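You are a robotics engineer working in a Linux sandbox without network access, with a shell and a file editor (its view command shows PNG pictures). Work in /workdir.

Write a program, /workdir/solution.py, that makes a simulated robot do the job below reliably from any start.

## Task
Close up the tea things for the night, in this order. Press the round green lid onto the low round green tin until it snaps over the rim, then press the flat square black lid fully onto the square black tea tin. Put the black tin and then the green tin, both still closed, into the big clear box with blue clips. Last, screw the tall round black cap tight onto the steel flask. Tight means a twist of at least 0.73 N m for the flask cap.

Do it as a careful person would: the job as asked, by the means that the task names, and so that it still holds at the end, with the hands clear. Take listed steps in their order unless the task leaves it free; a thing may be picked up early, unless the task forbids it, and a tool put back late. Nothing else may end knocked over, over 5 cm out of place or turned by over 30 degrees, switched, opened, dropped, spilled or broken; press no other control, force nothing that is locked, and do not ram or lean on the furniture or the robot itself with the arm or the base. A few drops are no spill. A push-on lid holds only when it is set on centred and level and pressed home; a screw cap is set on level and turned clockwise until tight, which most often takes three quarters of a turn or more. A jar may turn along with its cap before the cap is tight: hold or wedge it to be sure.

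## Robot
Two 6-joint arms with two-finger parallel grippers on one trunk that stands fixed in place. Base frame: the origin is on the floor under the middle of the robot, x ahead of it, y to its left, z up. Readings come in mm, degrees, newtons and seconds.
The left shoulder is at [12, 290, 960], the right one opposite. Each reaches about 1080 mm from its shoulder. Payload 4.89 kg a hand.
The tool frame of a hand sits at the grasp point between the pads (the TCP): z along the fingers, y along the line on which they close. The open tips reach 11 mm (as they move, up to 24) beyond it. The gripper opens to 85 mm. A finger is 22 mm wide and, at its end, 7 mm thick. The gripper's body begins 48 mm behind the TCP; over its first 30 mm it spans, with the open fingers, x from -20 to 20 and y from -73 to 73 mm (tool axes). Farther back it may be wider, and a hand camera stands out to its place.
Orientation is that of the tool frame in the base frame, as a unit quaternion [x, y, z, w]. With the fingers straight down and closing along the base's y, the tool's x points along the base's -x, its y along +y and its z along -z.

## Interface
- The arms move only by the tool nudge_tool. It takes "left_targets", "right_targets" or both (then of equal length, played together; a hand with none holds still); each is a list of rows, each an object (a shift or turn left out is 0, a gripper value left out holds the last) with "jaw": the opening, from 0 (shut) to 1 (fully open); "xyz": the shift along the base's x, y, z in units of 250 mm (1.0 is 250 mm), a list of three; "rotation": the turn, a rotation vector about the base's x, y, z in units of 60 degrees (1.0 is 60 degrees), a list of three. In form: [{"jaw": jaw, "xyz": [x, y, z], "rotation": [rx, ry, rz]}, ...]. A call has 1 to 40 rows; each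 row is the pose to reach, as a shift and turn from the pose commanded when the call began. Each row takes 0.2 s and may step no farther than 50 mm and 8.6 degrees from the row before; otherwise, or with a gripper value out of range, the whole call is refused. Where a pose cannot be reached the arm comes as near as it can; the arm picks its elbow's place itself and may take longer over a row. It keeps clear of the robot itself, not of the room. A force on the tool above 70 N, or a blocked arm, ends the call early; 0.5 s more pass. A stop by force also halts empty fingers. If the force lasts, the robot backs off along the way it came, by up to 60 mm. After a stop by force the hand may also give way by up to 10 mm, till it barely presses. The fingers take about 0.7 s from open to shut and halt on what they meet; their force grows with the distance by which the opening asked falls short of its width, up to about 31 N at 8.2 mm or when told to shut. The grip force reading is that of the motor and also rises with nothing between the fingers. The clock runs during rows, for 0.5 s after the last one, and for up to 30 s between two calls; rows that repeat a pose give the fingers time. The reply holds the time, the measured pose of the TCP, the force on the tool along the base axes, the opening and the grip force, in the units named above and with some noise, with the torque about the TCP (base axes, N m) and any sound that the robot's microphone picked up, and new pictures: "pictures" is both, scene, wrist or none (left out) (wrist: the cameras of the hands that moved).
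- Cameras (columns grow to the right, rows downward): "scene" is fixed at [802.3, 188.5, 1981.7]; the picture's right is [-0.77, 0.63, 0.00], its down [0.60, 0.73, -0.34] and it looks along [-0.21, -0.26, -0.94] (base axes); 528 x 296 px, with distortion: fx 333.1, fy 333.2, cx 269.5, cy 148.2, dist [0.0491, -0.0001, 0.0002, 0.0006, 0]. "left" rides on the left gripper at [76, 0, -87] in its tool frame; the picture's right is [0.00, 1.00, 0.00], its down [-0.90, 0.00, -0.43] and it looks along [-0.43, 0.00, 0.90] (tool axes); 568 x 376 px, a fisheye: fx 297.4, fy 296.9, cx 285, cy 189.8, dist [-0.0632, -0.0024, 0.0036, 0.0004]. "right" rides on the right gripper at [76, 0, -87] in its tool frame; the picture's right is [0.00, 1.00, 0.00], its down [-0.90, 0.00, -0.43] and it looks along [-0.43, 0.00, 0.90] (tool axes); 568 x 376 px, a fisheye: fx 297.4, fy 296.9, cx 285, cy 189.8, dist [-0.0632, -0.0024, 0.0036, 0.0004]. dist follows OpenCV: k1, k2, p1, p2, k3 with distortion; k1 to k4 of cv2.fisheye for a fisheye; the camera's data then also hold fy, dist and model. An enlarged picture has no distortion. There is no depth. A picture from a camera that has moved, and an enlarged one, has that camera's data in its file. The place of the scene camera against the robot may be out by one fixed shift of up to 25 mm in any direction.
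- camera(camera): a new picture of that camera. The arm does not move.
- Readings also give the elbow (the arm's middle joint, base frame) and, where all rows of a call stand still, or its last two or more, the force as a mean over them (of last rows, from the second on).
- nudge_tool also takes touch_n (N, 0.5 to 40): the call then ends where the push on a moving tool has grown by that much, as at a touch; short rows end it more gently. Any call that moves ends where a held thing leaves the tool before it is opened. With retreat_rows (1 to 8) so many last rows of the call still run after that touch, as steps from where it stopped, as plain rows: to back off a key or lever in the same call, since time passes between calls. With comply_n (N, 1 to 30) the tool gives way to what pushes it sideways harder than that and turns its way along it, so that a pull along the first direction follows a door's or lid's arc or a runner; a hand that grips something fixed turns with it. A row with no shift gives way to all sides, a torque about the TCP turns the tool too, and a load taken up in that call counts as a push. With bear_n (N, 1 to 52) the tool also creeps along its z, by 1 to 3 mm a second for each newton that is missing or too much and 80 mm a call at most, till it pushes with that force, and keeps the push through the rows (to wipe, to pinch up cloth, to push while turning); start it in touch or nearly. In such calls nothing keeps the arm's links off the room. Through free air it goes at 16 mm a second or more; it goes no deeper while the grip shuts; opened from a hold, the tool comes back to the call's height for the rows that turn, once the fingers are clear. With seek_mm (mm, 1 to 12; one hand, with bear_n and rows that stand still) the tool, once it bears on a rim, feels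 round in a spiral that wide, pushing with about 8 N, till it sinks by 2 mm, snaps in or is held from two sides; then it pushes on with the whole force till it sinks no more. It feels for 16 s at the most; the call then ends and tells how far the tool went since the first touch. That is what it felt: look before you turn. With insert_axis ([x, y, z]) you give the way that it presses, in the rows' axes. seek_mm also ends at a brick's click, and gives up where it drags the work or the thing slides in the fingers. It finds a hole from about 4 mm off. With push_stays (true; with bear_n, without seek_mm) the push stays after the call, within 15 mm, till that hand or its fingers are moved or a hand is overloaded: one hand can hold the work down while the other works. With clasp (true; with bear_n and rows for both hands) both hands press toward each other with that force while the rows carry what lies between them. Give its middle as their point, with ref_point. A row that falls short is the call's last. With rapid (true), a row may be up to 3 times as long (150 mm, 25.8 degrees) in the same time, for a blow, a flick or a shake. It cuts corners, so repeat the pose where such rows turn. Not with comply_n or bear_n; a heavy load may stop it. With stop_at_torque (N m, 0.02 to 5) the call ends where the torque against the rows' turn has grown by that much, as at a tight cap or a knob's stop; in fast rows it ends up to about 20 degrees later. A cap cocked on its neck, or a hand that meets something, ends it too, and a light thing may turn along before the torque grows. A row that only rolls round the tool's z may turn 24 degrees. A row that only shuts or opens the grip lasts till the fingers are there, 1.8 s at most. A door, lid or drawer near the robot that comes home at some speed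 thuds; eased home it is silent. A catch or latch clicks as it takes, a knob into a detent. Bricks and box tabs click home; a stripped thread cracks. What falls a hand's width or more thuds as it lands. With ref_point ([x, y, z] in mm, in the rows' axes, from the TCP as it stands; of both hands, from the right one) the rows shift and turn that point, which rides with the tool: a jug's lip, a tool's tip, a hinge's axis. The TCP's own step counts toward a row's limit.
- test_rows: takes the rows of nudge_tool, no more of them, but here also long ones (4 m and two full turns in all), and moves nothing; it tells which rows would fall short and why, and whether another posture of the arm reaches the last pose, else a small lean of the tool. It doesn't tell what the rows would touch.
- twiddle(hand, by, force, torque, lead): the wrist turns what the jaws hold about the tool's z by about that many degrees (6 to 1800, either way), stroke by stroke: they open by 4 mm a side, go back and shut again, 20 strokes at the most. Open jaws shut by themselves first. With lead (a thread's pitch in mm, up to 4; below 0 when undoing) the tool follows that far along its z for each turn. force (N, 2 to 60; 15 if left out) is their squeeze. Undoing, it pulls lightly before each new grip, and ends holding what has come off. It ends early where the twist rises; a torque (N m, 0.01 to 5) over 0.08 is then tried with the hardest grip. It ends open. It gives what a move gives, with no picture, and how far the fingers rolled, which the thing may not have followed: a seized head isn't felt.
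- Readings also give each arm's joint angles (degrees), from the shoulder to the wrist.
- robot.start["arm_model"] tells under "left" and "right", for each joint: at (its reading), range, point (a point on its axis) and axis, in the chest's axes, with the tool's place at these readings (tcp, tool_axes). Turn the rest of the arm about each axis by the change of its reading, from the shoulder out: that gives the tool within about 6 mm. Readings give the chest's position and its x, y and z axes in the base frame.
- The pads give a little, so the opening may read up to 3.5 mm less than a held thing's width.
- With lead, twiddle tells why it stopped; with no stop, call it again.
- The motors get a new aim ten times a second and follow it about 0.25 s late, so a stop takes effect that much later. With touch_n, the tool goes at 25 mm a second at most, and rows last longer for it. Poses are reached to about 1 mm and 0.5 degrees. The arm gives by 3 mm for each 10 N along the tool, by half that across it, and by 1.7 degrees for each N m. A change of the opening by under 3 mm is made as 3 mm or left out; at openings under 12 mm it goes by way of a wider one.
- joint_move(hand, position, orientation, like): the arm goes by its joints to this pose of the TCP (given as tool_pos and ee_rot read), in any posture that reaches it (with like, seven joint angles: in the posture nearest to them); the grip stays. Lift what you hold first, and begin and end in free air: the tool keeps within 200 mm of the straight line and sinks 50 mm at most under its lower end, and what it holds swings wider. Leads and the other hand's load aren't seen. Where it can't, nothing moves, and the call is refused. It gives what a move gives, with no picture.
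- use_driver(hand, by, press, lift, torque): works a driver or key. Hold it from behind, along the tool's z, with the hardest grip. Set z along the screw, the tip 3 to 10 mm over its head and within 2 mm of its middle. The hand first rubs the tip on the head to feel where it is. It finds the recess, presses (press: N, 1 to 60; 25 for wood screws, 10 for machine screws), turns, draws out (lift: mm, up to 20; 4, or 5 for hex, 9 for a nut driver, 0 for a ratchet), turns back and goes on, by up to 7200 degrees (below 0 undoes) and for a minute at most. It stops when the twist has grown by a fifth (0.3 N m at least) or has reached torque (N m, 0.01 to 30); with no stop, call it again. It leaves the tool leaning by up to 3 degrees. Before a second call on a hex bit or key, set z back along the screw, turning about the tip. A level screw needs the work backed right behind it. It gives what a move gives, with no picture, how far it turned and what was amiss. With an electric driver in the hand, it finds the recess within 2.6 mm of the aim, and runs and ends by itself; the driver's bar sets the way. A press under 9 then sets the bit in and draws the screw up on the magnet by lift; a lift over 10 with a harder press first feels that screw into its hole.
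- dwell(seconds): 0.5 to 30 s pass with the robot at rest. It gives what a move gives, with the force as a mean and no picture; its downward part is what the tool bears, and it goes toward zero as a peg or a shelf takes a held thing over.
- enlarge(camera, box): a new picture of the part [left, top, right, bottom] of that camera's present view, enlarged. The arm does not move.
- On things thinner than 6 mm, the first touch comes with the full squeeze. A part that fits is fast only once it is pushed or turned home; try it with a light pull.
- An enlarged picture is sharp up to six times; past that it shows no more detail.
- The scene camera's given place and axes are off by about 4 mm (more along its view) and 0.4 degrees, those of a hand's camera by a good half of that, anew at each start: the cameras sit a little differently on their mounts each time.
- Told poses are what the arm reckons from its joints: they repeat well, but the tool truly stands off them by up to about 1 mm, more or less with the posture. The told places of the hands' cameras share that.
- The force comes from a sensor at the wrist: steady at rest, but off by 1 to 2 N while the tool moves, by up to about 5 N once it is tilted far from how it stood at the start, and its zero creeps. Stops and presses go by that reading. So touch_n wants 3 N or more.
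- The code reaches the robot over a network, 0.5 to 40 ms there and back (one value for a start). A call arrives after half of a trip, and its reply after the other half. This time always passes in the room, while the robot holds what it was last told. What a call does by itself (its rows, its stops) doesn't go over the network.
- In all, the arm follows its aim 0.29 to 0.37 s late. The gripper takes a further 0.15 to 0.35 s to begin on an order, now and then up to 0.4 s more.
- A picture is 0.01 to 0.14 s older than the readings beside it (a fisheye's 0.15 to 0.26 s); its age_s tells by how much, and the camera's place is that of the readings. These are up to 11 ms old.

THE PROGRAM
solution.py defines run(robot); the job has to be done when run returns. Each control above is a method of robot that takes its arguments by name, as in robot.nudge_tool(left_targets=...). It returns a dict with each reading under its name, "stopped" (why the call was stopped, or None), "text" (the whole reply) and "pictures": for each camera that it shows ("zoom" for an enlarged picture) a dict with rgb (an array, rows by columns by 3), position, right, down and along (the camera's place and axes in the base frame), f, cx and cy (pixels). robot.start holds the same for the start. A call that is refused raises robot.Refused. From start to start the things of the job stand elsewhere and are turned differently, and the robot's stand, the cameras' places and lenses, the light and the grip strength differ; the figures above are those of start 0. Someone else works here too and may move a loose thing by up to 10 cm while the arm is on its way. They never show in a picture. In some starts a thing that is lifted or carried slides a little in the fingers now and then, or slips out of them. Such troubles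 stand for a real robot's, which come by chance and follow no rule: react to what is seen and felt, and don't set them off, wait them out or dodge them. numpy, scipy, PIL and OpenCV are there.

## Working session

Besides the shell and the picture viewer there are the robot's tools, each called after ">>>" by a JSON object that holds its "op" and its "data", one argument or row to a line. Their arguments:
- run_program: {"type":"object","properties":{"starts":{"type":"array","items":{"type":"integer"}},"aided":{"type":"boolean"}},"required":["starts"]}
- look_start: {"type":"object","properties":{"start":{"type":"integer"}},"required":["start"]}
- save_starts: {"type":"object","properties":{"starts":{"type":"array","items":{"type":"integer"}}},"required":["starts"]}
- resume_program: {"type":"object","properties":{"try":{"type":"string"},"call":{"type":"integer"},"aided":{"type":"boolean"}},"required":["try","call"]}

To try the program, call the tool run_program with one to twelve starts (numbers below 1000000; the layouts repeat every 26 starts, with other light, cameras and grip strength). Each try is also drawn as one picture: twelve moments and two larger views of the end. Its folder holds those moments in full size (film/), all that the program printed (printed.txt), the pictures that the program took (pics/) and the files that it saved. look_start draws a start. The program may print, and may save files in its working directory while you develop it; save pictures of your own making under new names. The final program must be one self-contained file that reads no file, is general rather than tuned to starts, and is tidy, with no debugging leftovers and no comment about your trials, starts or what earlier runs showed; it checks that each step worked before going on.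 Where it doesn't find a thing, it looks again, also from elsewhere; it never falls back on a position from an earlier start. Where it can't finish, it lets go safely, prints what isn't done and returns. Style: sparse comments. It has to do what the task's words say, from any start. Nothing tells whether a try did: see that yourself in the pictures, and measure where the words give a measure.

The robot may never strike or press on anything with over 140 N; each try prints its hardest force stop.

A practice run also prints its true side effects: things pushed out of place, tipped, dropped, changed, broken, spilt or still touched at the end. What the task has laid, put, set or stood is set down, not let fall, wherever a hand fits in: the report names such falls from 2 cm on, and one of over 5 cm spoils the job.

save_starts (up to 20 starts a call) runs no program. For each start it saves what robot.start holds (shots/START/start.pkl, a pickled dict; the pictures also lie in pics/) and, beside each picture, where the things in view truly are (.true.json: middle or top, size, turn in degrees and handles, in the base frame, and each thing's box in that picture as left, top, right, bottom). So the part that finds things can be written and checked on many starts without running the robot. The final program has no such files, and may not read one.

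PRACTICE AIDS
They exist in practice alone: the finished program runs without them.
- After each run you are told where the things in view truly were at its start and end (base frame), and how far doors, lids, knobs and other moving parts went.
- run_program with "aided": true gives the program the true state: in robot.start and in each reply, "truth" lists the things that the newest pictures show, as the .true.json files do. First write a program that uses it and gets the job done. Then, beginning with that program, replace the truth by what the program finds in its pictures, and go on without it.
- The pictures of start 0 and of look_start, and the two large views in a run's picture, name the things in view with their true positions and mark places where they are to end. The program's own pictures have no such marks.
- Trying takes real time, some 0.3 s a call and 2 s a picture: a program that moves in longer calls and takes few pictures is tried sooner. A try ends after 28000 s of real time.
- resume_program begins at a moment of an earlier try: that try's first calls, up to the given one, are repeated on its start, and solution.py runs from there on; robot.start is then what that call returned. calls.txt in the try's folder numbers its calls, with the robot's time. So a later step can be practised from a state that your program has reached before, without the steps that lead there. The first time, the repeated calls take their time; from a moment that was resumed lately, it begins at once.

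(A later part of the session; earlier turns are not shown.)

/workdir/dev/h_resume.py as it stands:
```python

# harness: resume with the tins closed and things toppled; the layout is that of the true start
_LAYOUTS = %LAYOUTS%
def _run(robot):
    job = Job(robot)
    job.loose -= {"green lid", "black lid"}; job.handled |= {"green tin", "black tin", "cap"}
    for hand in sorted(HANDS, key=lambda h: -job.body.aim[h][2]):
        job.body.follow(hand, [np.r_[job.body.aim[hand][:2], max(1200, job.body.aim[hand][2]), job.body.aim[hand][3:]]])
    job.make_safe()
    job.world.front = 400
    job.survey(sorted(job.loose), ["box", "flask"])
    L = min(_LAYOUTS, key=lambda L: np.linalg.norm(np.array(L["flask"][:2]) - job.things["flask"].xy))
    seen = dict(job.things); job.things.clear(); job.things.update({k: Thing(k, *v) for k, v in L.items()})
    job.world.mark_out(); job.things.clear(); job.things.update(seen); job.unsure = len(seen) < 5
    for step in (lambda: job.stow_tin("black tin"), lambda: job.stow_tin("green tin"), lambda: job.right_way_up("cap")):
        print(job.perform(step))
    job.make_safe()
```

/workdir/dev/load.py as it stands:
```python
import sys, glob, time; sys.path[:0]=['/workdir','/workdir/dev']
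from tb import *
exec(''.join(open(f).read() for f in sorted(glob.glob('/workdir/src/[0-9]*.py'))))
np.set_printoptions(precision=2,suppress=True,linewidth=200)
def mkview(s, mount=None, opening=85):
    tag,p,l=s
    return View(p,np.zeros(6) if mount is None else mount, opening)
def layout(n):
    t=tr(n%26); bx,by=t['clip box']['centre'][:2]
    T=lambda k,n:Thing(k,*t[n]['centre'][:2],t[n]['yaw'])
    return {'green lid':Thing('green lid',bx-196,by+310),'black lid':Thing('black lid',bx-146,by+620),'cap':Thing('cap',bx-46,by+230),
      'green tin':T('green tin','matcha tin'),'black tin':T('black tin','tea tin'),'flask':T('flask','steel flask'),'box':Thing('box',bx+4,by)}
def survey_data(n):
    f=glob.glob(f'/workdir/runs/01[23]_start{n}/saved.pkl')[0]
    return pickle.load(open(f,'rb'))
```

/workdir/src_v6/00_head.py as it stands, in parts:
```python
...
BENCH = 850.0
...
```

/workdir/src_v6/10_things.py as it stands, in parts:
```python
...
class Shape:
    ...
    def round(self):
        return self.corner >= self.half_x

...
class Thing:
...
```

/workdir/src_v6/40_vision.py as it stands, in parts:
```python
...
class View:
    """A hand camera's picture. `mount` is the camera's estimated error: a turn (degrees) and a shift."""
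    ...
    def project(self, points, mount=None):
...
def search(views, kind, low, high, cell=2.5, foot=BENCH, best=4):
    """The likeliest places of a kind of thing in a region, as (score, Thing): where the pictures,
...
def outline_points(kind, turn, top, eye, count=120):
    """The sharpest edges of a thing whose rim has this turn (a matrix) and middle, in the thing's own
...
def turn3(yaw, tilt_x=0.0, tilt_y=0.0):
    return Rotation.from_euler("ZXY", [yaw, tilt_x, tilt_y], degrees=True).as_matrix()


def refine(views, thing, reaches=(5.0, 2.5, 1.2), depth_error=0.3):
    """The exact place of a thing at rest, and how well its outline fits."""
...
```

View /workdir/pics/s201.png

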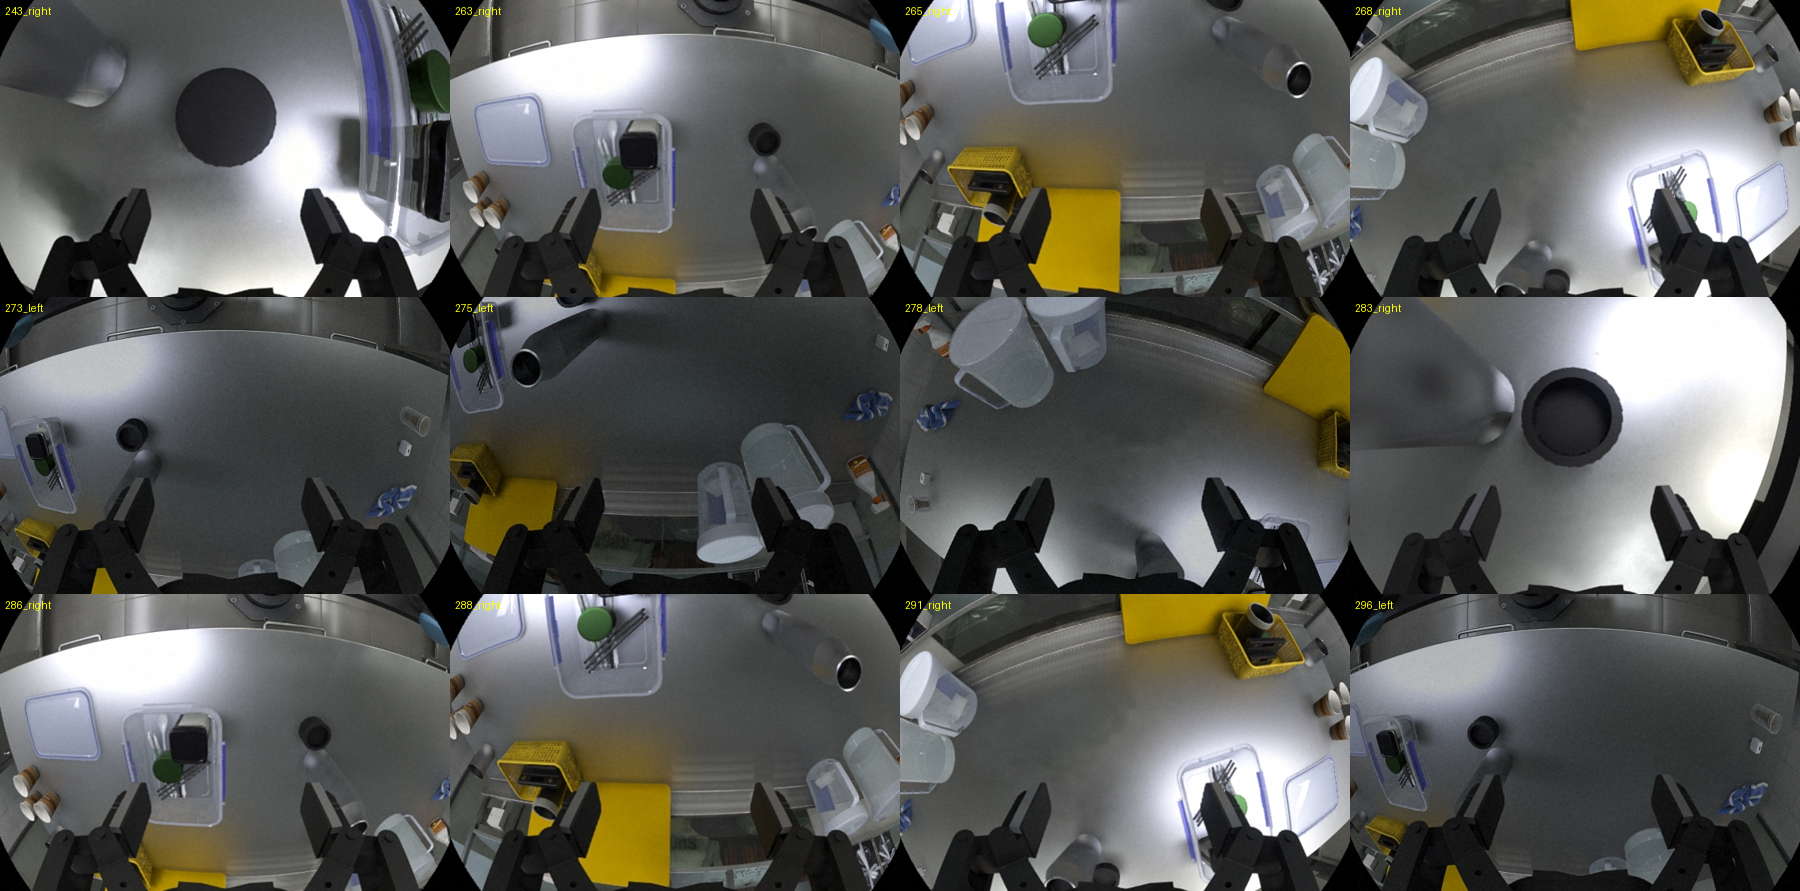

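View /workdir/pics/s204.png

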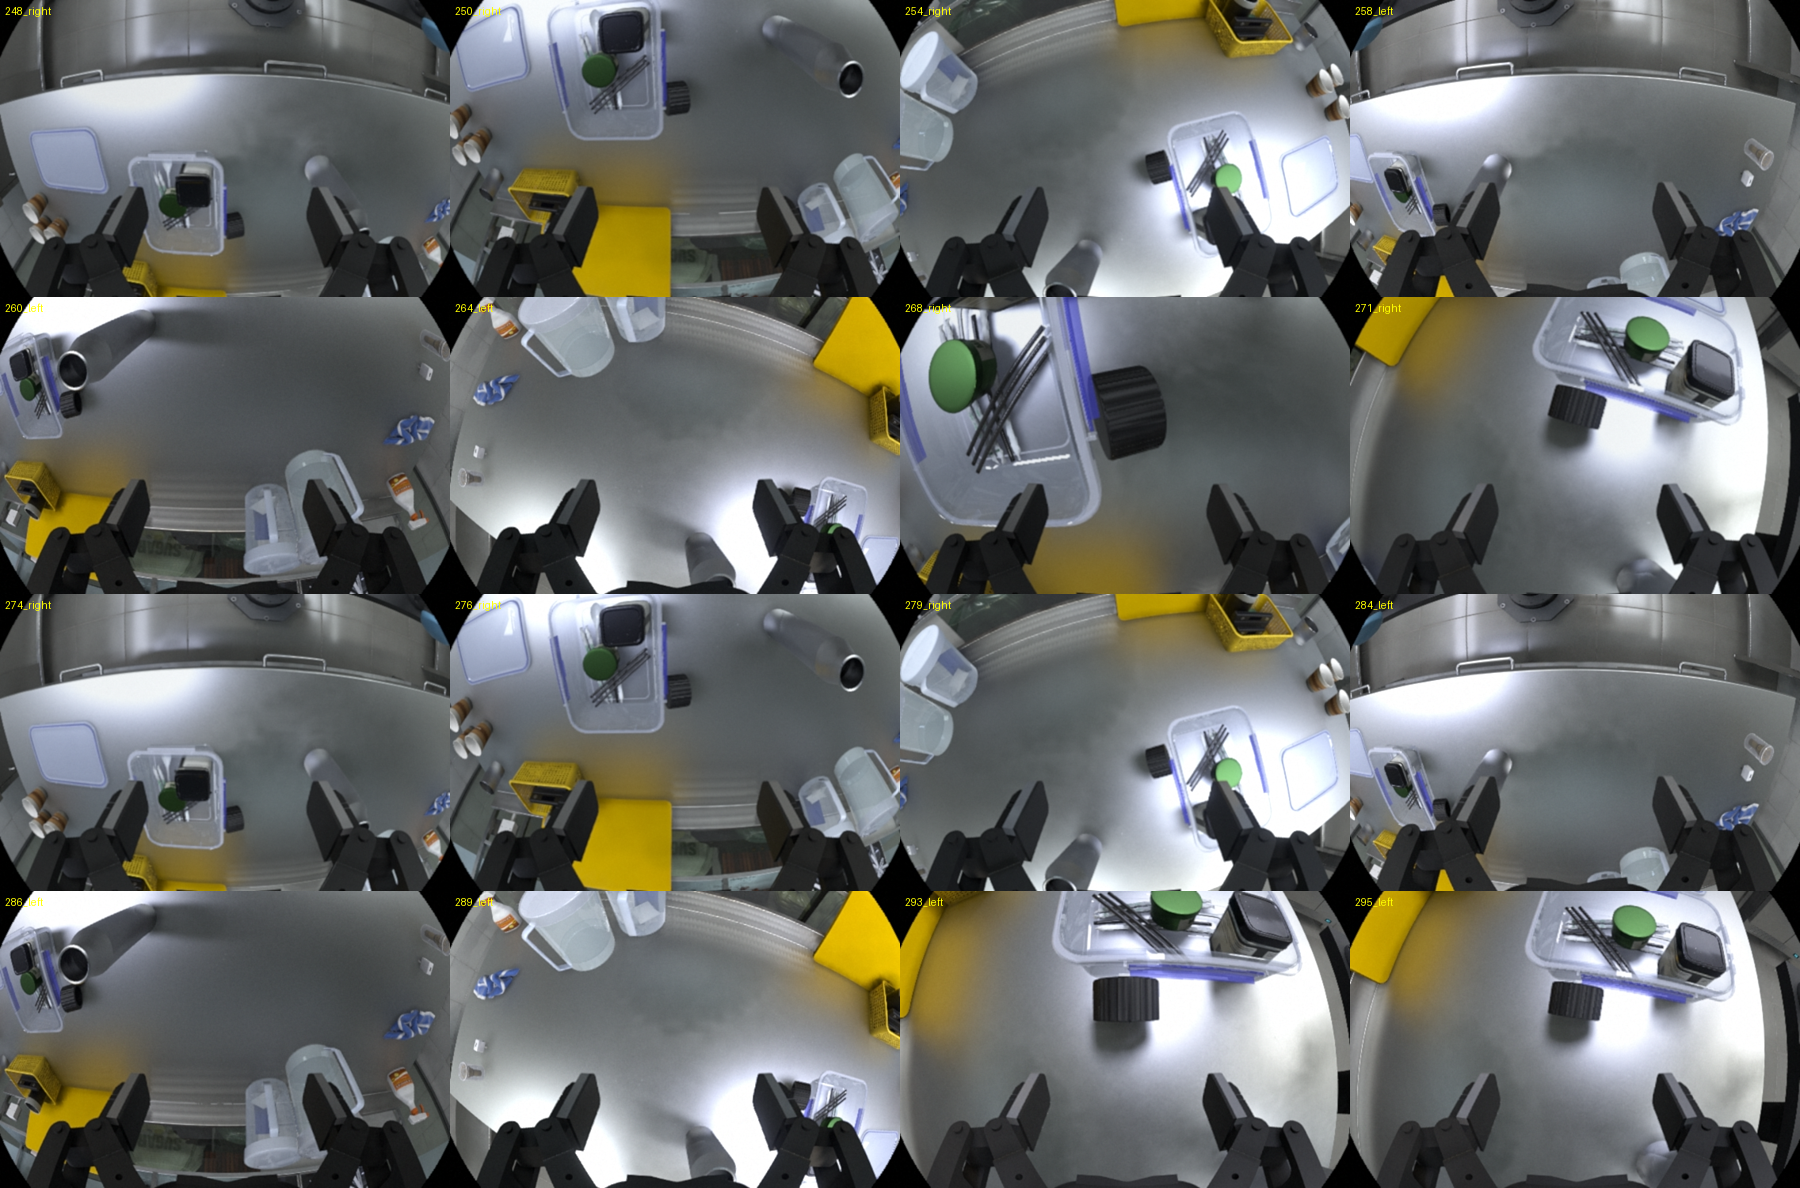

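```bash
cd /workdir && cat dev/h_cap.py && cat src/40_vision.py && sed -n 90,200p src/10_things.py
```

```text
# harness: resume with the tins stowed and the cap dropped
def _run(robot):
    job = Job(robot)
    job.make_safe()
    job.loose = {"box", "cap", "flask"}; job.handled.add("cap"); job.world.front = 480
    job.survey(sorted(job.loose), sorted(job.loose))
    b = job.things["box"]
    job.things["a"], job.things["b"], job.things["c"] = Thing("green lid", b.x - 200, b.y + 310), Thing("green lid", b.x - 150, b.y + 620), Thing("green lid", b.x + 200, b.y + 600)
    job.world.mark_out()
    for k in "abc": del job.things[k]
    job.handled.add("cap"); job.unsure = False
    print(job.perform(job.cap_flask))
    job.make_safe()


# ---------------------------------------------------------------- pictures

LENS = np.array([76.0, 0.0, -87.0])
LENS_AXES = np.array([[0, 1, 0], [-0.902, 0, -0.432], [-0.432, 0, 0.902]])


class View:
    """A hand camera's picture. `mount` is the camera's estimated error: a turn (degrees) and a shift."""

    def __init__(self, picture, mount, opening):
        self.camera, self.mount = picture, mount
        self.position = np.asarray(picture["position"], float)
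        self.axes = np.array([picture["right"], picture["down"], picture["along"]], float)
        self.colour = cv2.GaussianBlur(picture["rgb"].astype(np.float32), (0, 0), 0.7)
        self.tone = np.log(self.colour + 14)
        slope = np.hypot(cv2.Sobel(self.tone, -1, 1, 0), cv2.Sobel(self.tone, -1, 0, 1)) / 8
        self.contrast = np.sqrt((slope ** 2).mean(2))
        self.free = np.zeros(self.contrast.shape, np.uint8)
        self.free[2:-2, 2:-2] = 1
        rows, columns = np.indices(self.free.shape)
        self.free[np.hypot(columns - picture["cx"], rows - picture["cy"]) > 0.94 * picture["f"]] = 0
        links = [(0, s * y, z, 15) for s in (-1, 1) for y, z in ((opening / 2 + 4, -30), (38, -42), (26, -55))]
        for ball in np.concatenate([*hand_balls(opening), links]):
            if ball[2] > -75:
                centre = self.position + LENS_AXES @ (ball[:3] - LENS) @ self.axes
                radius = picture["f"] * (ball[3] + 1.5) / np.linalg.norm(centre - self.position)
                cv2.circle(self.free, np.int32(self.project(centre)).tolist(), int(radius), 0, -1)

    def project(self, points, mount=None):
        mount = self.mount if mount is None else mount
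        axes = Rotation.from_rotvec(mount[:3], degrees=True).as_matrix() @ self.axes
        x, y, z = np.moveaxis((points - self.position) @ axes.T + mount[3:], -1, 0)
        c, k = self.camera, self.camera["dist"]
        r = np.hypot(x, y) + 1e-9
        t = np.minimum(np.arctan2(r, z), 1.3)
        scale = t * (1 + t * t * (k[0] + t * t * (k[1] + t * t * (k[2] + t * t * k[3])))) / r
        return np.stack([c["cx"] + c["f"] * x * scale, c["cy"] + c["fy"] * y * scale], -1)

    @staticmethod
    def read(image, pixels):
        pixels = pixels.astype(np.float32)
        return cv2.remap(image, pixels[..., 0], pixels[..., 1], cv2.INTER_LINEAR)

    def hide(self, points):
        """Mask what lies behind these points' hull."""
        cv2.fillConvexPoly(self.free, cv2.convexHull(np.int32(self.project(points))), 0)


def colour_match(name, rgb, around):
    """How well a mean colour, and the grey level around it, fit a kind of thing (0 to 1)."""
    red, green, blue = np.moveaxis(rgb, -1, 0)
    total = red + green + blue + 12
    greenness = (green - np.maximum(red, blue)) / total
    chroma = (rgb.max(-1) - rgb.min(-1)) / total
    shade = total / (3 * around + 12)
    if name == "green":
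        return np.clip((greenness - 0.025) / 0.05, 0, 1)
    plain = np.clip((0.075 - greenness) / 0.03, 0, 1) * np.clip((0.26 - chroma) / 0.08, 0, 1)
    if name == "black":
        return plain * np.clip((0.9 - shade) / 0.25, 0, 1)
    return plain * np.clip((1.35 - shade) / 0.4, 0, 1) if name == "hollow" else plain


def search(views, kind, low, high, cell=2.5, foot=BENCH, best=4):
    """The likeliest places of a kind of thing in a region, as (score, Thing): where the pictures,
    laid into the plane of its rim, show that rim and its colour."""
    rim, colour = KINDS[kind].rim, KINDS[kind].colour
    half = int(math.hypot(rim.half_x, rim.half_y) / cell) + 8
    xs, ys = (np.arange(a - half * cell, b + half * cell, cell) for a, b in zip(low, high))
    plane = np.stack(np.broadcast_arrays(xs[:, None], ys, foot + rim.height), -1)
    grid = np.arange(-half, half + 1) * cell
    radius = np.hypot(*np.meshgrid(grid, grid))
    inside, ring = radius < 0.8 * min(rim.half_x, rim.half_y), abs(radius - max(rim.half_x, rim.half_y) - 14) < 6

    def blend(image, kernel):
        return cv2.filter2D(image, -1, (kernel / kernel.sum()).astype(np.float32), borderType=cv2.BORDER_CONSTANT)

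    edges, seen = np.zeros(plane.shape[:2] + (2,), np.float32), np.zeros(plane.shape[:2], np.float32)
    match, weight = seen.copy(), seen.copy()
    for view in views:
        pixels = view.project(plane)
        free = cv2.erode(view.read(view.free, pixels), np.ones((3, 3))).astype(np.float32)
        if not free.any():
            continue
        pixel = np.linalg.norm(view.position - plane.mean((0, 1))) / view.camera["f"]
        tone = view.read(cv2.GaussianBlur(view.tone, (0, 0), max(0.3, 0.4 * cell / pixel)), pixels)
        gx, gy = cv2.Sobel(tone, -1, 0, 1), cv2.Sobel(tone, -1, 1, 0)
        doubled = np.stack([(gx * gx - gy * gy).sum(2), (2 * gx * gy).sum(2)], -1)
        contrast = cv2.dilate(view.contrast, np.ones((int(cell / pixel) + 1,) * 2))
        strength = view.read(contrast ** 2 / (contrast ** 2 + 0.03 ** 2), pixels)
        edges += doubled * (free * strength / (np.linalg.norm(doubled, axis=2) + 1e-6))[..., None]
        seen += free
        rgb, cover = view.read(view.colour, pixels) * free[..., None], blend(free, inside)
        around = blend(rgb.mean(2), ring) / (blend(free, ring) + 1e-3)
        match += cover * colour_match(colour, blend(rgb, inside) / (cover[..., None] + 1e-3), around)
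        weight += cover
    match = np.maximum(match, 0) / np.maximum(weight, 0.3)

    yaws = [0.0] if rim.round else np.arange(-rim.period / 2, rim.period / 2, 3.0 if kind == "box" else 6.0)
    lines = [rim, KINDS[kind].hem] if colour == "clear" else [rim]
    points, normals = np.concatenate([line.outline(int(16 * (rim.half_x + rim.half_y) / cell)) for line in lines], 1)
    scores = []
    for yaw in yaws:
        at = tuple(np.round(points @ turn2(yaw).T / cell + half).astype(int).T)
        facing = 2 * (np.arctan2(normals[:, 1], normals[:, 0]) + math.radians(yaw))
        kernels = np.zeros((3, len(grid), len(grid)), np.float32)
        for kernel, values in zip(kernels, (np.cos(facing), np.sin(facing), 1.0)):
            np.add.at(kernel, at, values / len(points))
        along, across, cover = (cv2.filter2D(image, -1, kernel, borderType=cv2.BORDER_CONSTANT)
                                for image, kernel in zip((edges[..., 0], edges[..., 1], seen), kernels))
        scores.append((along + across) / np.maximum(cover + 0.15 * (len(views) - 1), 0.7))
    scores = np.array(scores)[:, half:-half, half:-half]
    peak = scores.max(0) * match[half:-half, half:-half]
    found = []
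    for _ in range(best):
        i, j = np.unravel_index(peak.argmax(), peak.shape)
        if peak[i, j] <= 0:
            break
        found.append((float(peak[i, j]), Thing(kind, xs[half + i], ys[half + j], yaws[scores[:, i, j].argmax()], foot)))
        cv2.circle(peak, (int(j), int(i)), int(35 / cell), 0, -1)
    return [fit_lying(views, thing) for _, thing in found] if kind == "lying cap" else found


def fit_lying(views, guess):
    """A score and the place for the cap on its side, to which a flat rim is only a rough guide."""
    fits = [refine(views, replace(guess, yaw=yaw), (24.0, 14.0, 8.0, 4.0, 2.0, 1.2)) for yaw in range(0, 180, 36)]
    thing, quality = max(fits, key=lambda fit: fit[1])
    return quality - 0.25, thing


def lying_outline(eye, count):
    """The outline that the cap on its side casts from an eye onto the level of its axis."""
    rim = KINDS["lying cap"].rim
    ring = disc(2 * rim.half_y, 0).outline(60)[0]
    points = np.array([(x, y, z) for x in (-rim.half_x, rim.half_x) for y, z in ring])
    cast = eye[:2] + (points - eye)[:, :2] * eye[2] / (eye[2] - points[:, 2:])
    corners = ConvexHull(cast).vertices
    loop = cast[np.r_[corners, corners[0]]]
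    run = np.r_[0, np.cumsum(np.linalg.norm(np.diff(loop, axis=0), axis=1))]
    at = np.linspace(0, run[-1], count, endpoint=False)
    points = np.c_[np.interp(at, run, loop[:, 0]), np.interp(at, run, loop[:, 1]), np.zeros(count)]
    tangents = np.roll(points, -1, 0) - np.roll(points, 1, 0)
    tangents /= np.linalg.norm(tangents, axis=1, keepdims=True)
    return points, np.cross(tangents, UP), tangents


def outline_points(kind, turn, top, eye, count=120):
    """The sharpest edges of a thing whose rim has this turn (a matrix) and middle, in the thing's own
    axes: the rim, or the hem where a cover's wall faces the eye, or the flanks for an eye below the
    rim. Also their outward normals and their directions."""
    spec, eye = KINDS[kind], (eye - top) @ turn
    if kind == "lying cap":
        return lying_outline(eye, count)
    if eye[2] < 0:
        radius = spec.body.half_x
        opening = math.degrees(math.acos(radius / np.linalg.norm(eye[:2])))
        flanks = [np.r_[turn2(side * opening) @ eye[:2] / np.linalg.norm(eye[:2]), 0] for side in (-1, 1)]
        normals = np.repeat(flanks, count // 2, axis=0)
        heights = np.tile(np.linspace(50, 220, count // 2), 2) - spec.rim.height
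        return radius * normals + heights[:, None] * UP, normals, np.tile(UP, (count, 1))
    points, normals = (np.c_[a, np.zeros(count)] for a in spec.rim.outline(count))
    if spec.hem is not None:
        drop, flare = spec.rim.height - spec.hem.height, spec.hem.half_x - spec.rim.half_x
        hem = np.c_[spec.hem.outline(count)[0], np.full(count, -drop)]
        if spec.colour == "clear":
            points, normals = np.r_[points, hem], np.r_[normals, normals]
        else:
            facing = ((eye - points) * normals).sum(1) > -eye[2] * flare / drop
            points[facing] = hem[facing]
    return points, normals, np.cross(UP, normals)


def find_edges(view, points, normals, tangents, reach, dark):
    """For each point, the pixel of the best edge within `reach` mm across the outline, the direction
    across it, a weight that is 0 where no edge shows, and whether the point is in sight."""
    pixels = view.project(points)
    tangent = view.project(points + tangents) - pixels
    across = tangent[:, ::-1] * [1, -1] / np.linalg.norm(tangent, axis=1, keepdims=True)
    scale = ((view.project(points + normals) - pixels) * across).sum(1)
    across *= np.sign(scale)[:, None]
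    span = max(1.5, reach * np.median(np.abs(scale)))
    offsets = np.arange(-math.ceil(span) - 3, math.ceil(span) + 3.01, 0.25)
    probes = pixels[:, None] + offsets[:, None] * across[:, None]
    sideways = 0.9 * across[:, None, ::-1] * [1, -1]
    profile = sum(view.read(view.tone, probes + k * sideways) for k in (-1, 0, 1)) / 3
    slope = 4 * gaussian_filter1d(profile, 2.0, axis=1, order=1)
    power = np.sqrt((slope ** 2).mean(2))
    peaks = (power >= np.roll(power, 1, 1)) & (power > np.roll(power, -1, 1)) & (np.abs(offsets) <= span)
    if dark:
        peaks &= slope.sum(2) > 0
    merit = peaks * np.sqrt(power) * np.exp(-0.5 * (offsets / span) ** 2)
    row, at = np.arange(len(points)), np.clip(merit.argmax(1), 1, len(offsets) - 2)
    before, here, after = (power[row, at + k] for k in (-1, 0, 1))
    offset = offsets[at] + 0.125 * np.clip((before - after) / np.minimum(before - 2 * here + after, -1e-9), -1, 1)
    visible = view.read(view.free, pixels[None])[0] > 0
    weight = visible * merit.any(1) * np.clip((here - 0.012) / 0.04, 0, 1)
    return pixels + offset[:, None] * across, across, weight, visible


def fit_outline(views, kind, place, start, spread, reaches=(5.0, 2.5, 1.2), own_mounts=False):
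    """Fit parameters so that a thing's outline lies on the pictures' edges. `place` makes the turn and
    the middle of its top face of them; `spread` is how far each may plausibly be from `start`. With
    `own_mounts` the last six are the camera's mount. Gives them, and the share of the outline that fits."""
    start, spread = np.array(start, float), np.array(spread, float)
    params = start.copy()
    for reach in reaches:
        turn, top = place(params)
        found = []
        for view in views:
            if own_mounts:
                view.mount = params[-6:]
            points, normals, tangents = outline_points(kind, turn, top, view.position)
            dark = KINDS[kind].colour == "black" and view.position[2] > top[2]
            edges = find_edges(view, points @ turn.T + top, normals @ turn.T, tangents @ turn.T, reach, dark)
            found.append((view, points, *edges))

        def misses(p):
            turn, top = place(p)
            return np.concatenate([((view.project(points @ turn.T + top, p[-6:] if own_mounts else None) - edges)
                                    * across).sum(1) for view, points, edges, across, _, _ in found])

        weight, visible = (np.concatenate([f[i] for f in found]) for i in (4, 5))
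        soft = 0.6 * reach

        def residuals(p):
            miss = misses(p)
            return np.r_[0.4 * weight * miss / np.sqrt(1 + (miss / soft) ** 2) ** 0.8, (p - start) / spread]

        params = least_squares(residuals, params, x_scale=np.minimum(spread, 1.0), max_nfev=15).x
    fits = (weight > 0.2) & (np.abs(misses(params)) < 1.3)
    return params, fits.sum() / max(visible.sum(), 0.5 * len(visible))


def turn3(yaw, tilt_x=0.0, tilt_y=0.0):
    return Rotation.from_euler("ZXY", [yaw, tilt_x, tilt_y], degrees=True).as_matrix()


def refine(views, thing, reaches=(5.0, 2.5, 1.2), depth_error=0.3):
    """The exact place of a thing at rest, and how well its outline fits."""
    spread = [20, 20, depth_error, 0.01 if thing.rim.round else 20]
    shifts = [(0, 0)]
    if thing.kind == "box":  # its rim's two edges are easily taken for each other
        shifts, reaches = product((-7, 0, 7), repeat=2), (3.5, 2.0, 1.2)
    fits = [fit_outline(views, thing.kind, lambda p: (turn3(p[3]), p[:3]),
                        [*(thing.rim_middle + [dx, dy, 0]), thing.yaw], spread, reaches) for dx, dy in shifts]
    params, quality = max(fits, key=lambda fit: fit[1])
    return thing.at(params, yaw=params[3], foot=params[2] - thing.rim.height), quality


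class Floor:
    """What lies on the box's floor, told by the edges in pictures of it."""

    def __init__(self, views, box):
        self.grid = np.mgrid[-128:129:2, -78:79:2].transpose(1, 2, 0).astype(float)
        plane = np.dstack([box.xy + self.grid @ turn2(box.yaw).T, np.full(self.grid.shape[:2], BOX_FLOOR + 6)])
        self.edges = np.zeros(self.grid.shape[:2], complex)
        for view in views:
            pixels = view.project(plane)
            tone = view.read(cv2.GaussianBlur(view.tone, (0, 0), 1.0), pixels).mean(2)
            slope = (cv2.Sobel(tone, -1, 0, 1) + 1j * cv2.Sobel(tone, -1, 1, 0)) / 8
            free = cv2.erode(view.read(view.free, pixels), np.ones((3, 3)))
            self.edges += free * slope ** 2 / (np.abs(slope) ** 2 + 0.08 ** 2) / len(views)

    def cost(self, place, tin):
        """How bad a place is. A tall tin wants bare floor out of the way; a low one may also rest on
        one layer of things that bears it on all sides."""
        offsets = self.grid - place
        inside = tin.distance(offsets[..., 0], offsets[..., 1]) < 0
        edges, offsets = self.edges[inside], offsets[inside]
        cover = np.abs(edges).mean()
        if tin.height > 2 * tin.half_x:
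            return cover - 0.001 * np.linalg.norm(place)
        weakest = min(np.abs(edges[offsets @ turn2(angle)[:, 0] > 0.45 * tin.half_x]).mean()
                      for angle in range(0, 360, 45))
        return min(cover, 0.15 + 2 * (cover - abs(edges.mean())) - weakest) + 0.0005 * np.linalg.norm(place)
    @property
    def xy(self):
        return np.array([self.x, self.y])

    @property
    def top(self):
        return self.foot + self.body.height

    @property
    def rim_middle(self):
        return np.array([self.x, self.y, self.foot + self.rim.height])

    def local(self, xy):
        return (xy - self.xy) @ turn2(self.yaw)

    def at(self, xy, **changes):
        return replace(self, x=float(xy[0]), y=float(xy[1]), **changes)

    def beside(self, points):
        """How far the points are from the thing's walls, sideways."""
        return self.body.distance(*np.moveaxis(self.local(points[..., :2]), -1, 0))

    def distance(self, points):
        side, above = self.beside(points), points[..., 2] - self.top
        return np.hypot(np.maximum(side, 0), np.maximum(above, 0)) + np.minimum(np.maximum(side, above), 0)

    def hull(self, above=-np.inf):
        """Points on the surface."""
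        ring = self.body.outline(24)[0] @ turn2(self.yaw).T + self.xy
        levels = np.linspace(max(self.foot, above), self.top, 2 + int(self.body.height // 60))
        return np.concatenate([np.c_[ring, np.full(len(ring), z)] for z in levels])


class OpenBox(Thing):
    """The box as a hand meets it from inside."""

    def beside(self, points):
        inside = BOX_INSIDE.distance(*np.moveaxis(self.local(points[..., :2]), -1, 0))
        rise = np.clip(points[..., 2], BOX_FLOOR, self.top) - BOX_FLOOR
        return np.maximum(super().beside(points), BOX_FLARE * rise - inside)
```

```bash
cd /workdir && cat dev/mock.py; ls dev; sed -n 228,250p runs/049_start201/calls.txt | tr '\n' ';'; echo;  sed -n 215,240p runs/049_start204/calls.txt | tr '\n' ';'; cat runs/049_start204/pics/268_right.json
```

```text
"""Kinematic stand-in with perfect sight: runs the real planning code on made-up layouts."""
import load
from load import *
import io, contextlib
G=load.__dict__
S=pickle.load(open("/workdir/runs/005_start13/saved.pkl","rb")); FLOOR=Floor([mkview(s,np.array([-0.02,-0.09,0,-1.75,0.45,0])) for s in S[:2]],layout(13)["box"])
class Sim:
    def __init__(s,L):
        s.true={k:replace(t,yaw=0.0) if t.body.round else t for k,t in L.items()}; s.held={}; s.turned=0; s.length=0; s.notes=[]; s.least=99
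        s.pose={'left':make_pose((347.5,171.6),1339.7),'right':make_pose((349.4,-168.6),1283.6)}; s.width={h:85.0 for h in HANDS}
SIM=None
class MBody(Body):
    def __init__(s,robot):
        s.snaps=0; s.readings={f'{h}_moment':[0,0,0] for h in HANDS}; s.aim={h:SIM.pose[h].copy() for h in HANDS}
    def pose(s,h): return unwound(h,SIM.pose[h])
    def width(s,h): return SIM.width[h]
    def weight(s,h): return 4.0 if h in SIM.held and SIM.held[h].thing(SIM.pose[h]).foot>BENCH+3 else 0.0
    def play(s,h,poses,jaw=None,**o):
        stopped=None; poses=np.array([unwound(h,p) for p in poses])
        if not arm_links(h,poses)[0].all(): SIM.notes.append(f'UNREACHED{np.round(poses[~arm_links(h,poses)[0]][0]).tolist()}')
        for p in poses:
            if 'touch_n' in o:
                under=None
                if h in SIM.held:
                    H=SIM.held[h]; t=H.thing(p); floor=BENCH
                    for n,v in SIM.true.items():
                        if n!=H.name and v.beside(t.xy)<0: floor=max(floor,BOX_FLOOR if n=='box' else seat(v,H.name).foot+1 if v.kind in COVERS else 0)
                    under=floor-t.foot
                elif SIM.width[h]<10:
                    tip=p[:3]+rotation(p).apply([11*np.sign(round(p[4])),0,SHUT_TIP]); under=max(v.top for v in SIM.true.values() if v.beside(tip[:2])<0)-tip[2]
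                if under is not None and under>0: SIM.pose[h]=raised(p,under); stopped='touch'; break
            if 'stop_at_torque' in o:
                SIM.turned+=4
                if SIM.turned>280: stopped='torque'; s.readings[f'{h}_moment']=[0,0,1.0]; break
            SIM.length+=leg_length(SIM.pose[h],p); SIM.pose[h]=p.copy()
        if jaw==0:
            near=[(np.linalg.norm(v.xy-SIM.pose[h][:2]),n) for n,v in SIM.true.items() if n!='box' and -25<v.top-SIM.pose[h][2]<130 and SIM.pose[h][2]-v.top<10]
            d,n=min(near,default=(99,None))
            if d<15:
                SIM.width[h]=2*SIM.true[n].body.half_y
                if not(n=='flask' and SIM.pose[h][4]<60): SIM.held[h]=Hold(n,SIM.true[n],SIM.pose[h])
                else: SIM.width[h]=75
            else: SIM.width[h]=0
        elif jaw==1:
            SIM.width[h]=85.0
            if h in SIM.held:
                H=SIM.held.pop(h); t=H.thing(SIM.pose[h]); t=replace(t,kind=SIM.true[H.name].kind); SIM.true[H.name]=t if t.foot>BENCH+2 else replace(t,foot=BENCH)
                for v,c in COVERS.items():
                    if c==H.name and np.linalg.norm(SIM.true[v].xy-t.xy)<5: del SIM.true[c]; SIM.true[v]=closed(SIM.true[v]); s.snaps+=1
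        s.aim[h]=s.pose(h) if stopped else poses[-1]
        return {'stopped':stopped,f'{h}_moment':s.readings[f'{h}_moment']}
class V: mount=np.ones(6)
def fit(views,kind,place,start,*a,**k): return np.array(start,float),1.0
G.update(Body=MBody,refine=lambda v,t,*a,**k:(t,1.0),fit_outline=fit,Floor=lambda *a:FLOOR)
Rig.look=lambda s,h,name=None:V()
Rig.recognise=lambda s,v,n,*a:replace(SIM.true[n],kind=s.things[n].kind)
Rig.identify=lambda s,v,names,*a:{n:SIM.true.get(n) for n in names}
_take=Job.take
def take(s,h,n,pitch,*a): SIM.notes.append(f'{n.replace(" ","")}:{h[0]}{pitch}'); return _take(s,h,n,pitch,*a)
Job.take=take
_mf=Job.move_flask
def mf(s,h,spot,*a): SIM.notes.append(f'flask:{h[0]}{np.linalg.norm(spot.xy-s.things["flask"].xy):.0f}'); return _mf(s,h,spot,*a)
Job.move_flask=mf
G['ATTEMPTS']=2
def simulate(L):
    global SIM
    SIM=Sim(L); out=io.StringIO()
    with contextlib.redirect_stdout(out):
        try: run(None)
        except Exception as e:
            import traceback; print('CRASH',traceback.format_exc()[-600:])
    return out.getvalue().replace('\n',' '),' '.join(SIM.notes),SIM.length
def known(n): return {k:Thing(**v) for k,v in pickle.load(open('/workdir/dev/layouts.pkl','rb'))[n].items()}
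def made_up(seed):
    r=np.random.default_rng(seed)
    b=np.array([r.choice([550,600,650,700,750,750,800,800,850]),r.choice([-350,-350,-300,-300,-300,-250,-250,-200])],float)
    L={'box':Thing('box',*b),'green lid':Thing('green lid',*(b+[-200,310])),'black lid':Thing('black lid',*(b+[-150,620])),'cap':Thing('cap',*(b+[-50,230]))}
    for k,lo,hi,xr,gap in (('green tin',(-310,210),(50,690),(360,860),90),('black tin',(-85,335),(270,770),(560,960),100),('flask',(-105,150),(345,545),(630,1025),110)):
        while True:
            p=b+r.uniform(lo,hi)
            if xr[0]<p[0]<xr[1] and all(np.linalg.norm(p-t.xy)>gap for t in L.values()) and L['box'].beside(p)>70: break
        L[k]=Thing(k,*p,r.uniform(-180,180))
    return L
def shifted(seed):
    r=np.random.default_rng(seed); L=known(seed%26); k=sorted(L)[r.integers(7)]; front=L['box'].x-300
    while True:
        t=L[k].at(L[k].xy+r.uniform(60,100)*turn2(r.uniform(0,360))[:,0]); ring=t.hull()[:24]
        if front<t.x<1030 and all(o.beside(ring).min()>20 for n,o in L.items() if n!=k): break
    L[k]=t; return L
def any_layout(n): return known(n) if n<26 else made_up(n) if n<1040 else shifted(n)
def one(n):
    t0=time.process_time(); text,notes,length=simulate(any_layout(n))
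    return f"{n} {'ok ' if text=='Done. ' and 'UNREACHED' not in notes else 'BAD' if 'Done.' not in text else 'meh'} {notes} {length/1000:.1f}m {time.process_time()-t0:.0f}s {'' if text=='Done. ' else text}"
if __name__=='__main__':
    import multiprocessing as mp
    ns=range(int(sys.argv[1]),int(sys.argv[2])) if len(sys.argv)==3 else [int(a) for a in sys.argv[1].split(',')]
    with mp.Pool(2) as pool:
        for line in pool.imap(one,ns): print(line,flush=True)
ba.py
base.py
draw.py
e1.py
e2.py
e3.py
e4.py
e5.py
e50.py
e51.py
e52.py
e53.py
ends.py
ends2.py
fall_bench.py
feas.py
h_cap.py
h_flip.py
h_paths.py
h_resume.py
h_topple.py
kin.py
lay.py
layouts.pkl
lc1.py
lc2.py
lc3.py
load.py
logv.py
m0.txt
m1.txt
m2.txt
m3.txt
mk.sh
mk_resume.sh
mock.py
noroom.py
reach2.pkl
spins.py
strip.py
sub.py
sum.sh
t1.py
t10.py
t11.py
t12.py
t13.py
t14.py
t15.py
t16.py
t17.py
t18.py
t19.py
t2.py
t20.py
t21.py
t22.py
t23.py
t24.py
t25.py
t26.py
t27.py
t28.py
t3.py
t30.py
t31.py
t32.py
t33.py
t34.py
t4.py
t5.py
t6.py
t7.py
t8.py
t9.py
test_cap.py
tr.sh
trace.py
twists.py
util.py
228 488.7 s camera;229 493.8 s nudge_tool;230 495.9 s nudge_tool;231 499.0 s nudge_tool;232 499.0 s camera;233 501.8 s nudge_tool;234 501.8 s camera;235 507.1 s nudge_tool;236 510.4 s nudge_tool;237 510.4 s camera;238 521.3 s nudge_tool;239 523.4 s nudge_tool;240 528.4 s nudge_tool;241 528.4 s camera;242 533.4 s nudge_tool;243 536.5 s nudge_tool;244 536.5 s camera;245 539.2 s nudge_tool;246 539.3 s camera;247 544.7 s nudge_tool;248 548.2 s nudge_tool;249 548.3 s camera;250 553.4 s nudge_tool;
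215 435.1 s nudge_tool;216 435.1 s camera;217 440.2 s nudge_tool;218 442.2 s nudge_tool;219 445.3 s nudge_tool;220 445.3 s camera;221 448.0 s nudge_tool;222 448.0 s camera;223 453.2 s nudge_tool;224 457.1 s nudge_tool;225 457.1 s camera;226 468.2 s nudge_tool;227 470.3 s nudge_tool;228 474.9 s nudge_tool;229 474.9 s camera;230 482.2 s nudge_tool;231 482.2 s camera;232 488.1 s nudge_tool;233 491.1 s nudge_tool;234 491.1 s camera;235 493.8 s nudge_tool;236 493.8 s camera;237 499.3 s nudge_tool;238 501.8 s nudge_tool;239 501.8 s camera;240 506.8 s nudge_tool;{"position": [772.6, -199.0, 1093.0], "right": [0.1643, 0.9864, -0.0032], "down": [0.8907, -0.147, 0.43], "along": [0.4237, -0.0734, -0.9028], "f": 297.4, "cx": 285.0, "cy": 189.8, "fy": 296.9, "dist": [-0.0632, -0.0024, 0.0036, 0.0004], "model": "fisheye", "age_s": 0.163}
```

```bash
cd /workdir/dev && cat load.py mk_resume.sh mk.sh; sed -n 1,60p fall_bench.py; cat > t40.py <<'E'
from load import *
import json, glob
from PIL import Image
def view(run, n, mount=np.zeros(6)):
    f=glob.glob(f'/workdir/runs/{run}/pics/{n:03d}_*.png')[0]
    p=json.load(open(f[:-3]+'json')); p['rgb']=np.array(Image.open(f).convert('RGB'))
    return View(p,mount,85.0)
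if __name__=='__main__':
    V=[view('049_start204',n) for n in (248,250,254,258,260,264)]
    for k in ('cap','lying cap'):
        print(k,[(round(s,2),np.round([t.x,t.y,t.yaw],1).tolist()) for s,t in search(V,k,(370,-480),(1120,650),3.0)])
    for n in (268,271,293,295,317,319,342,344):
        v=view('049_start204',n)
        for k in ('cap','lying cap'):
            print(n,k,[(round(s,2),np.round([t.x,t.y,t.yaw],1).tolist(),round(refine([v],t,depth_error=4)[1],2),round(refine([v],t,depth_error=4)[0].foot,1)) for s,t in search([v],k,(670,-350),(950,-70),2.0,BENCH,3)])
E
OMP_NUM_THREADS=1 python t40.py
```

```text
import sys, glob, time; sys.path[:0]=['/workdir','/workdir/dev']
from tb import *
exec(''.join(open(f).read() for f in sorted(glob.glob('/workdir/src/[0-9]*.py'))))
np.set_printoptions(precision=2,suppress=True,linewidth=200)
def mkview(s, mount=None, opening=85):
    tag,p,l=s
    return View(p,np.zeros(6) if mount is None else mount, opening)
def layout(n):
    t=tr(n%26); bx,by=t['clip box']['centre'][:2]
    T=lambda k,n:Thing(k,*t[n]['centre'][:2],t[n]['yaw'])
    return {'green lid':Thing('green lid',bx-196,by+310),'black lid':Thing('black lid',bx-146,by+620),'cap':Thing('cap',bx-46,by+230),
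      'green tin':T('green tin','matcha tin'),'black tin':T('black tin','tea tin'),'flask':T('flask','steel flask'),'box':Thing('box',bx+4,by)}
def survey_data(n):
    f=glob.glob(f'/workdir/runs/01[23]_start{n}/saved.pkl')[0]
    return pickle.load(open(f,'rb'))
cd /workdir; ./devbuild.sh; python - <<'P' >> solution.py
import pickle
L=pickle.load(open('dev/layouts.pkl','rb'))
print(open('dev/h_resume.py').read().replace('%LAYOUTS%',repr([{k:(float(v['x']),float(v['y'])) for k,v in L[n].items()} for n in range(26)])))
P
python -m py_compile solution.py
#!/bin/bash
cd /workdir; cat src/00_head.py src/10_things.py src/20_arm.py src/30_robot.py dev/util.py - > solution.py
from logv import *
import load
G=load.__dict__
def surveys(run):
    L=getlog(run); out=[]
    idx=[i for i,e in enumerate(L) if e['hand']=='right' and abs(e['pose'][0]-430)<2 and abs(e['pose'][2]-1300)<2 and i>5]
    for i in idx[:1]:
        out.append(L[i:i+6])
        if i+11<len(L) and abs(L[i+6]['pose'][2]-1330)<2: out.append(L[i:i+12])
    return out
def truths(L):
    T={}
    for e in L:
        for n in ('black tin','green tin','cap'):
            t=ltruth(e,n)
            if t: T[n]=t
    return T
if __name__=='__main__':
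  for run in sys.argv[1].split(','):
    for S in surveys(run):
        V=[lview(e) for e in S]; T=truths(S)
        for n,kinds in (('black tin',['closed black tin','lying black tin']),('green tin',['closed green tin','lying green tin','upturned green tin']),('cap',['cap','lying cap'])):
            if len(sys.argv)>2 and sys.argv[2] not in n: continue
            c=np.array(T[n]['centre'][:2]) if n in T else np.zeros(2)
            print(run,len(V),n,c,T.get(n,{}).get('tilt'))
            for k in kinds:
                print('    ',k,' '.join(f"{s:.2f}{'*' if np.linalg.norm(t.xy-c)<30 else ''}({t.x:.0f},{t.y:.0f},{t.yaw:.0f})" for s,t in search(V,k,SEARCH_LOW,SEARCH_HIGH,cell=3.0)))
cap [(0.34, [841.0, -213.0, 0.0]), (0.17, [811.0, -198.0, 0.0]), (0.17, [685.0, -327.0, 0.0]), (0.1, [670.0, 12.0, 0.0])]
lying cap [(np.float64(0.41), [832.8, -212.8, 93.0]), (np.float64(-0.01), [386.3, -358.5, -4.1]), (np.float64(0.09), [386.9, -189.4, -0.1]), (np.float64(-0.03), [386.2, -347.4, -3.9])]
268 cap [(0.45, [838.0, -210.0, 0.0], np.float64(0.4), np.float64(849.8)), (0.21, [802.0, -210.0, 0.0], np.float64(0.24), np.float64(849.9)), (0.18, [768.0, -330.0, 0.0], np.float64(0.34), np.float64(849.8))]
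268 lying cap [(np.float64(0.21), [819.9, -207.8, 0.3], np.float64(0.45), np.float64(849.2)), (np.float64(0.2), [836.1, -207.4, 2.4], np.float64(0.48), np.float64(849.0)), (np.float64(0.12), [772.8, -330.8, 52.8], np.float64(0.42), np.float64(849.8))]
271 cap [(0.43, [830.0, -212.0, 0.0], np.float64(0.31), np.float64(851.0)), (0.26, [772.0, -320.0, 0.0], np.float64(0.21), np.float64(849.9)), (0.26, [682.0, -238.0, 0.0], np.float64(0.12), np.float64(850.0))]
271 lying cap [(np.float64(0.37), [832.3, -221.1, 89.7], np.float64(0.62), np.float64(851.3)), (np.float64(0.42), [816.8, -225.4, -1.8], np.float64(0.68), np.float64(848.4)), (np.float64(0.17), [680.1, -225.3, 0.8], np.float64(0.41), np.float64(849.8))]
293 cap [(0.44, [836.0, -214.0, 0.0], np.float64(0.29), np.float64(850.2)), (0.38, [780.0, -324.0, 0.0], np.float64(0.28), np.float64(849.9)), (0.17, [670.0, -314.0, 0.0], np.float64(0.27), np.float64(850.2))]
293 lying cap [(np.float64(0.33), [833.3, -222.1, 90.0], np.float64(0.58), np.float64(851.0)), (np.float64(0.33), [833.1, -222.1, 89.3], np.float64(0.57), np.float64(851.0)), (np.float64(0.24), [773.9, -327.9, -5.8], np.float64(0.49), np.float64(849.8))]
295 cap [(0.43, [836.0, -212.0, 0.0], np.float64(0.31), np.float64(849.7)), (0.31, [776.0, -330.0, 0.0], np.float64(0.27), np.float64(850.2)), (0.23, [686.0, -228.0, 0.0], np.float64(0.21), np.float64(850.0))]
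295 lying cap [(np.float64(0.35), [834.1, -223.6, 90.8], np.float64(0.67), np.float64(850.3)), (np.float64(0.43), [833.9, -223.3, 89.0], np.float64(0.66), np.float64(850.3)), (np.float64(0.19), [777.1, -333.0, 48.6], np.float64(0.41), np.float64(849.9))]
317 cap [(0.46, [836.0, -210.0, 0.0], np.float64(0.35), np.float64(850.4)), (0.43, [780.0, -324.0, 0.0], np.float64(0.28), np.float64(849.8)), (0.16, [670.0, -316.0, 0.0], np.float64(0.28), np.float64(850.7))]
317 lying cap [(np.float64(0.33), [833.5, -222.0, 90.1], np.float64(0.59), np.float64(851.2)), (np.float64(0.28), [832.6, -222.2, 86.6], np.float64(0.57), np.float64(851.2)), (np.float64(0.17), [773.0, -328.2, -4.0], np.float64(0.41), np.float64(849.9))]
319 cap [(0.45, [836.0, -212.0, 0.0], np.float64(0.33), np.float64(850.1)), (0.29, [776.0, -330.0, 0.0], np.float64(0.24), np.float64(850.1)), (0.25, [686.0, -226.0, 0.0], np.float64(0.25), np.float64(850.0))]
319 lying cap [(np.float64(0.37), [834.3, -223.5, 90.9], np.float64(0.64), np.float64(850.2)), (np.float64(0.39), [834.1, -223.3, 89.6], np.float64(0.64), np.float64(850.2)), (np.float64(0.13), [776.5, -333.0, 48.3], np.float64(0.36), np.float64(849.8))]
342 cap [(0.47, [838.0, -210.0, 0.0], np.float64(0.42), np.float64(849.9)), (0.23, [802.0, -210.0, 0.0], np.float64(0.23), np.float64(849.6)), (0.18, [768.0, -332.0, 0.0], np.float64(0.27), np.float64(850.4))]
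342 lying cap [(np.float64(0.23), [820.0, -207.7, 0.1], np.float64(0.48), np.float64(848.9)), (np.float64(0.4), [836.7, -212.1, 179.8], np.float64(0.65), np.float64(849.4)), (np.float64(0.12), [773.3, -331.0, 50.8], np.float64(0.39), np.float64(850.3))]
344 cap [(0.43, [832.0, -212.0, 0.0], np.float64(0.32), np.float64(850.8)), (0.3, [766.0, -314.0, 0.0], np.float64(0.29), np.float64(850.3)), (0.26, [672.0, -296.0, 0.0], np.float64(0.24), np.float64(850.0))]
344 lying cap [(np.float64(0.36), [832.5, -221.0, 89.8], np.float64(0.62), np.float64(851.3)), (np.float64(0.38), [816.7, -225.3, -1.9], np.float64(0.65), np.float64(848.5)), (np.float64(0.07), [677.3, -261.5, 102.6], np.float64(0.3), np.float64(849.5))]
```

```bash
cd /workdir/dev && cat > t41.py <<'E'
from t40 import *
ns=(268,271,293,295,250,254)
V=[view('049_start204',n) for n in ns]
for yaw in (0,45,90,135):
    t,q=refine(V[:4],Thing('lying cap',833,-215,yaw),(14,8,4,2,1.2),depth_error=3); print(yaw,t,q)
t,q=refine(V[:4],Thing('lying cap',833,-215,90),(14,8,4,2,1.2))
tiles=[]
for v in V:
    im=cv2.resize(np.clip(v.camera['rgb']*1.6,0,255).astype(np.uint8),None,fx=5,fy=5,interpolation=cv2.INTER_CUBIC)
    pts=outline_points(t.kind,turn3(t.yaw),t.rim_middle,v.position)[0]@turn3(t.yaw).T+t.rim_middle
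    px=v.project(pts)*5+2
    for p in px: cv2.circle(im,np.int32(p).tolist(),2,(255,0,0),-1)
    c=np.int32(px.mean(0)); im=cv2.copyMakeBorder(im,300,300,300,300,0); tiles.append(im[c[1]:c[1]+600,c[0]:c[0]+600])
Image.fromarray(np.vstack([np.hstack(tiles[:3]),np.hstack(tiles[3:])])).save('/workdir/pics/o204.png')
E
OMP_NUM_THREADS=1 python t41.py
```

```text
0 Thing(kind='lying cap', x=834.8642419283044, y=-205.76688712140066, yaw=np.float64(0.7428819494208079), foot=np.float64(850.7794089404425)) 0.44583333333333336
45 Thing(kind='lying cap', x=834.2908491204249, y=-214.65356858562433, yaw=np.float64(48.74513042524956), foot=np.float64(850.410181114499)) 0.2
90 Thing(kind='lying cap', x=833.3786245261473, y=-209.86180573148002, yaw=np.float64(89.9118740849516), foot=np.float64(849.6868970268141)) 0.4083333333333333
135 Thing(kind='lying cap', x=830.0942993269058, y=-213.34931666680777, yaw=np.float64(142.1978765794703), foot=np.float64(849.8638569712314)) 0.25416666666666665
```

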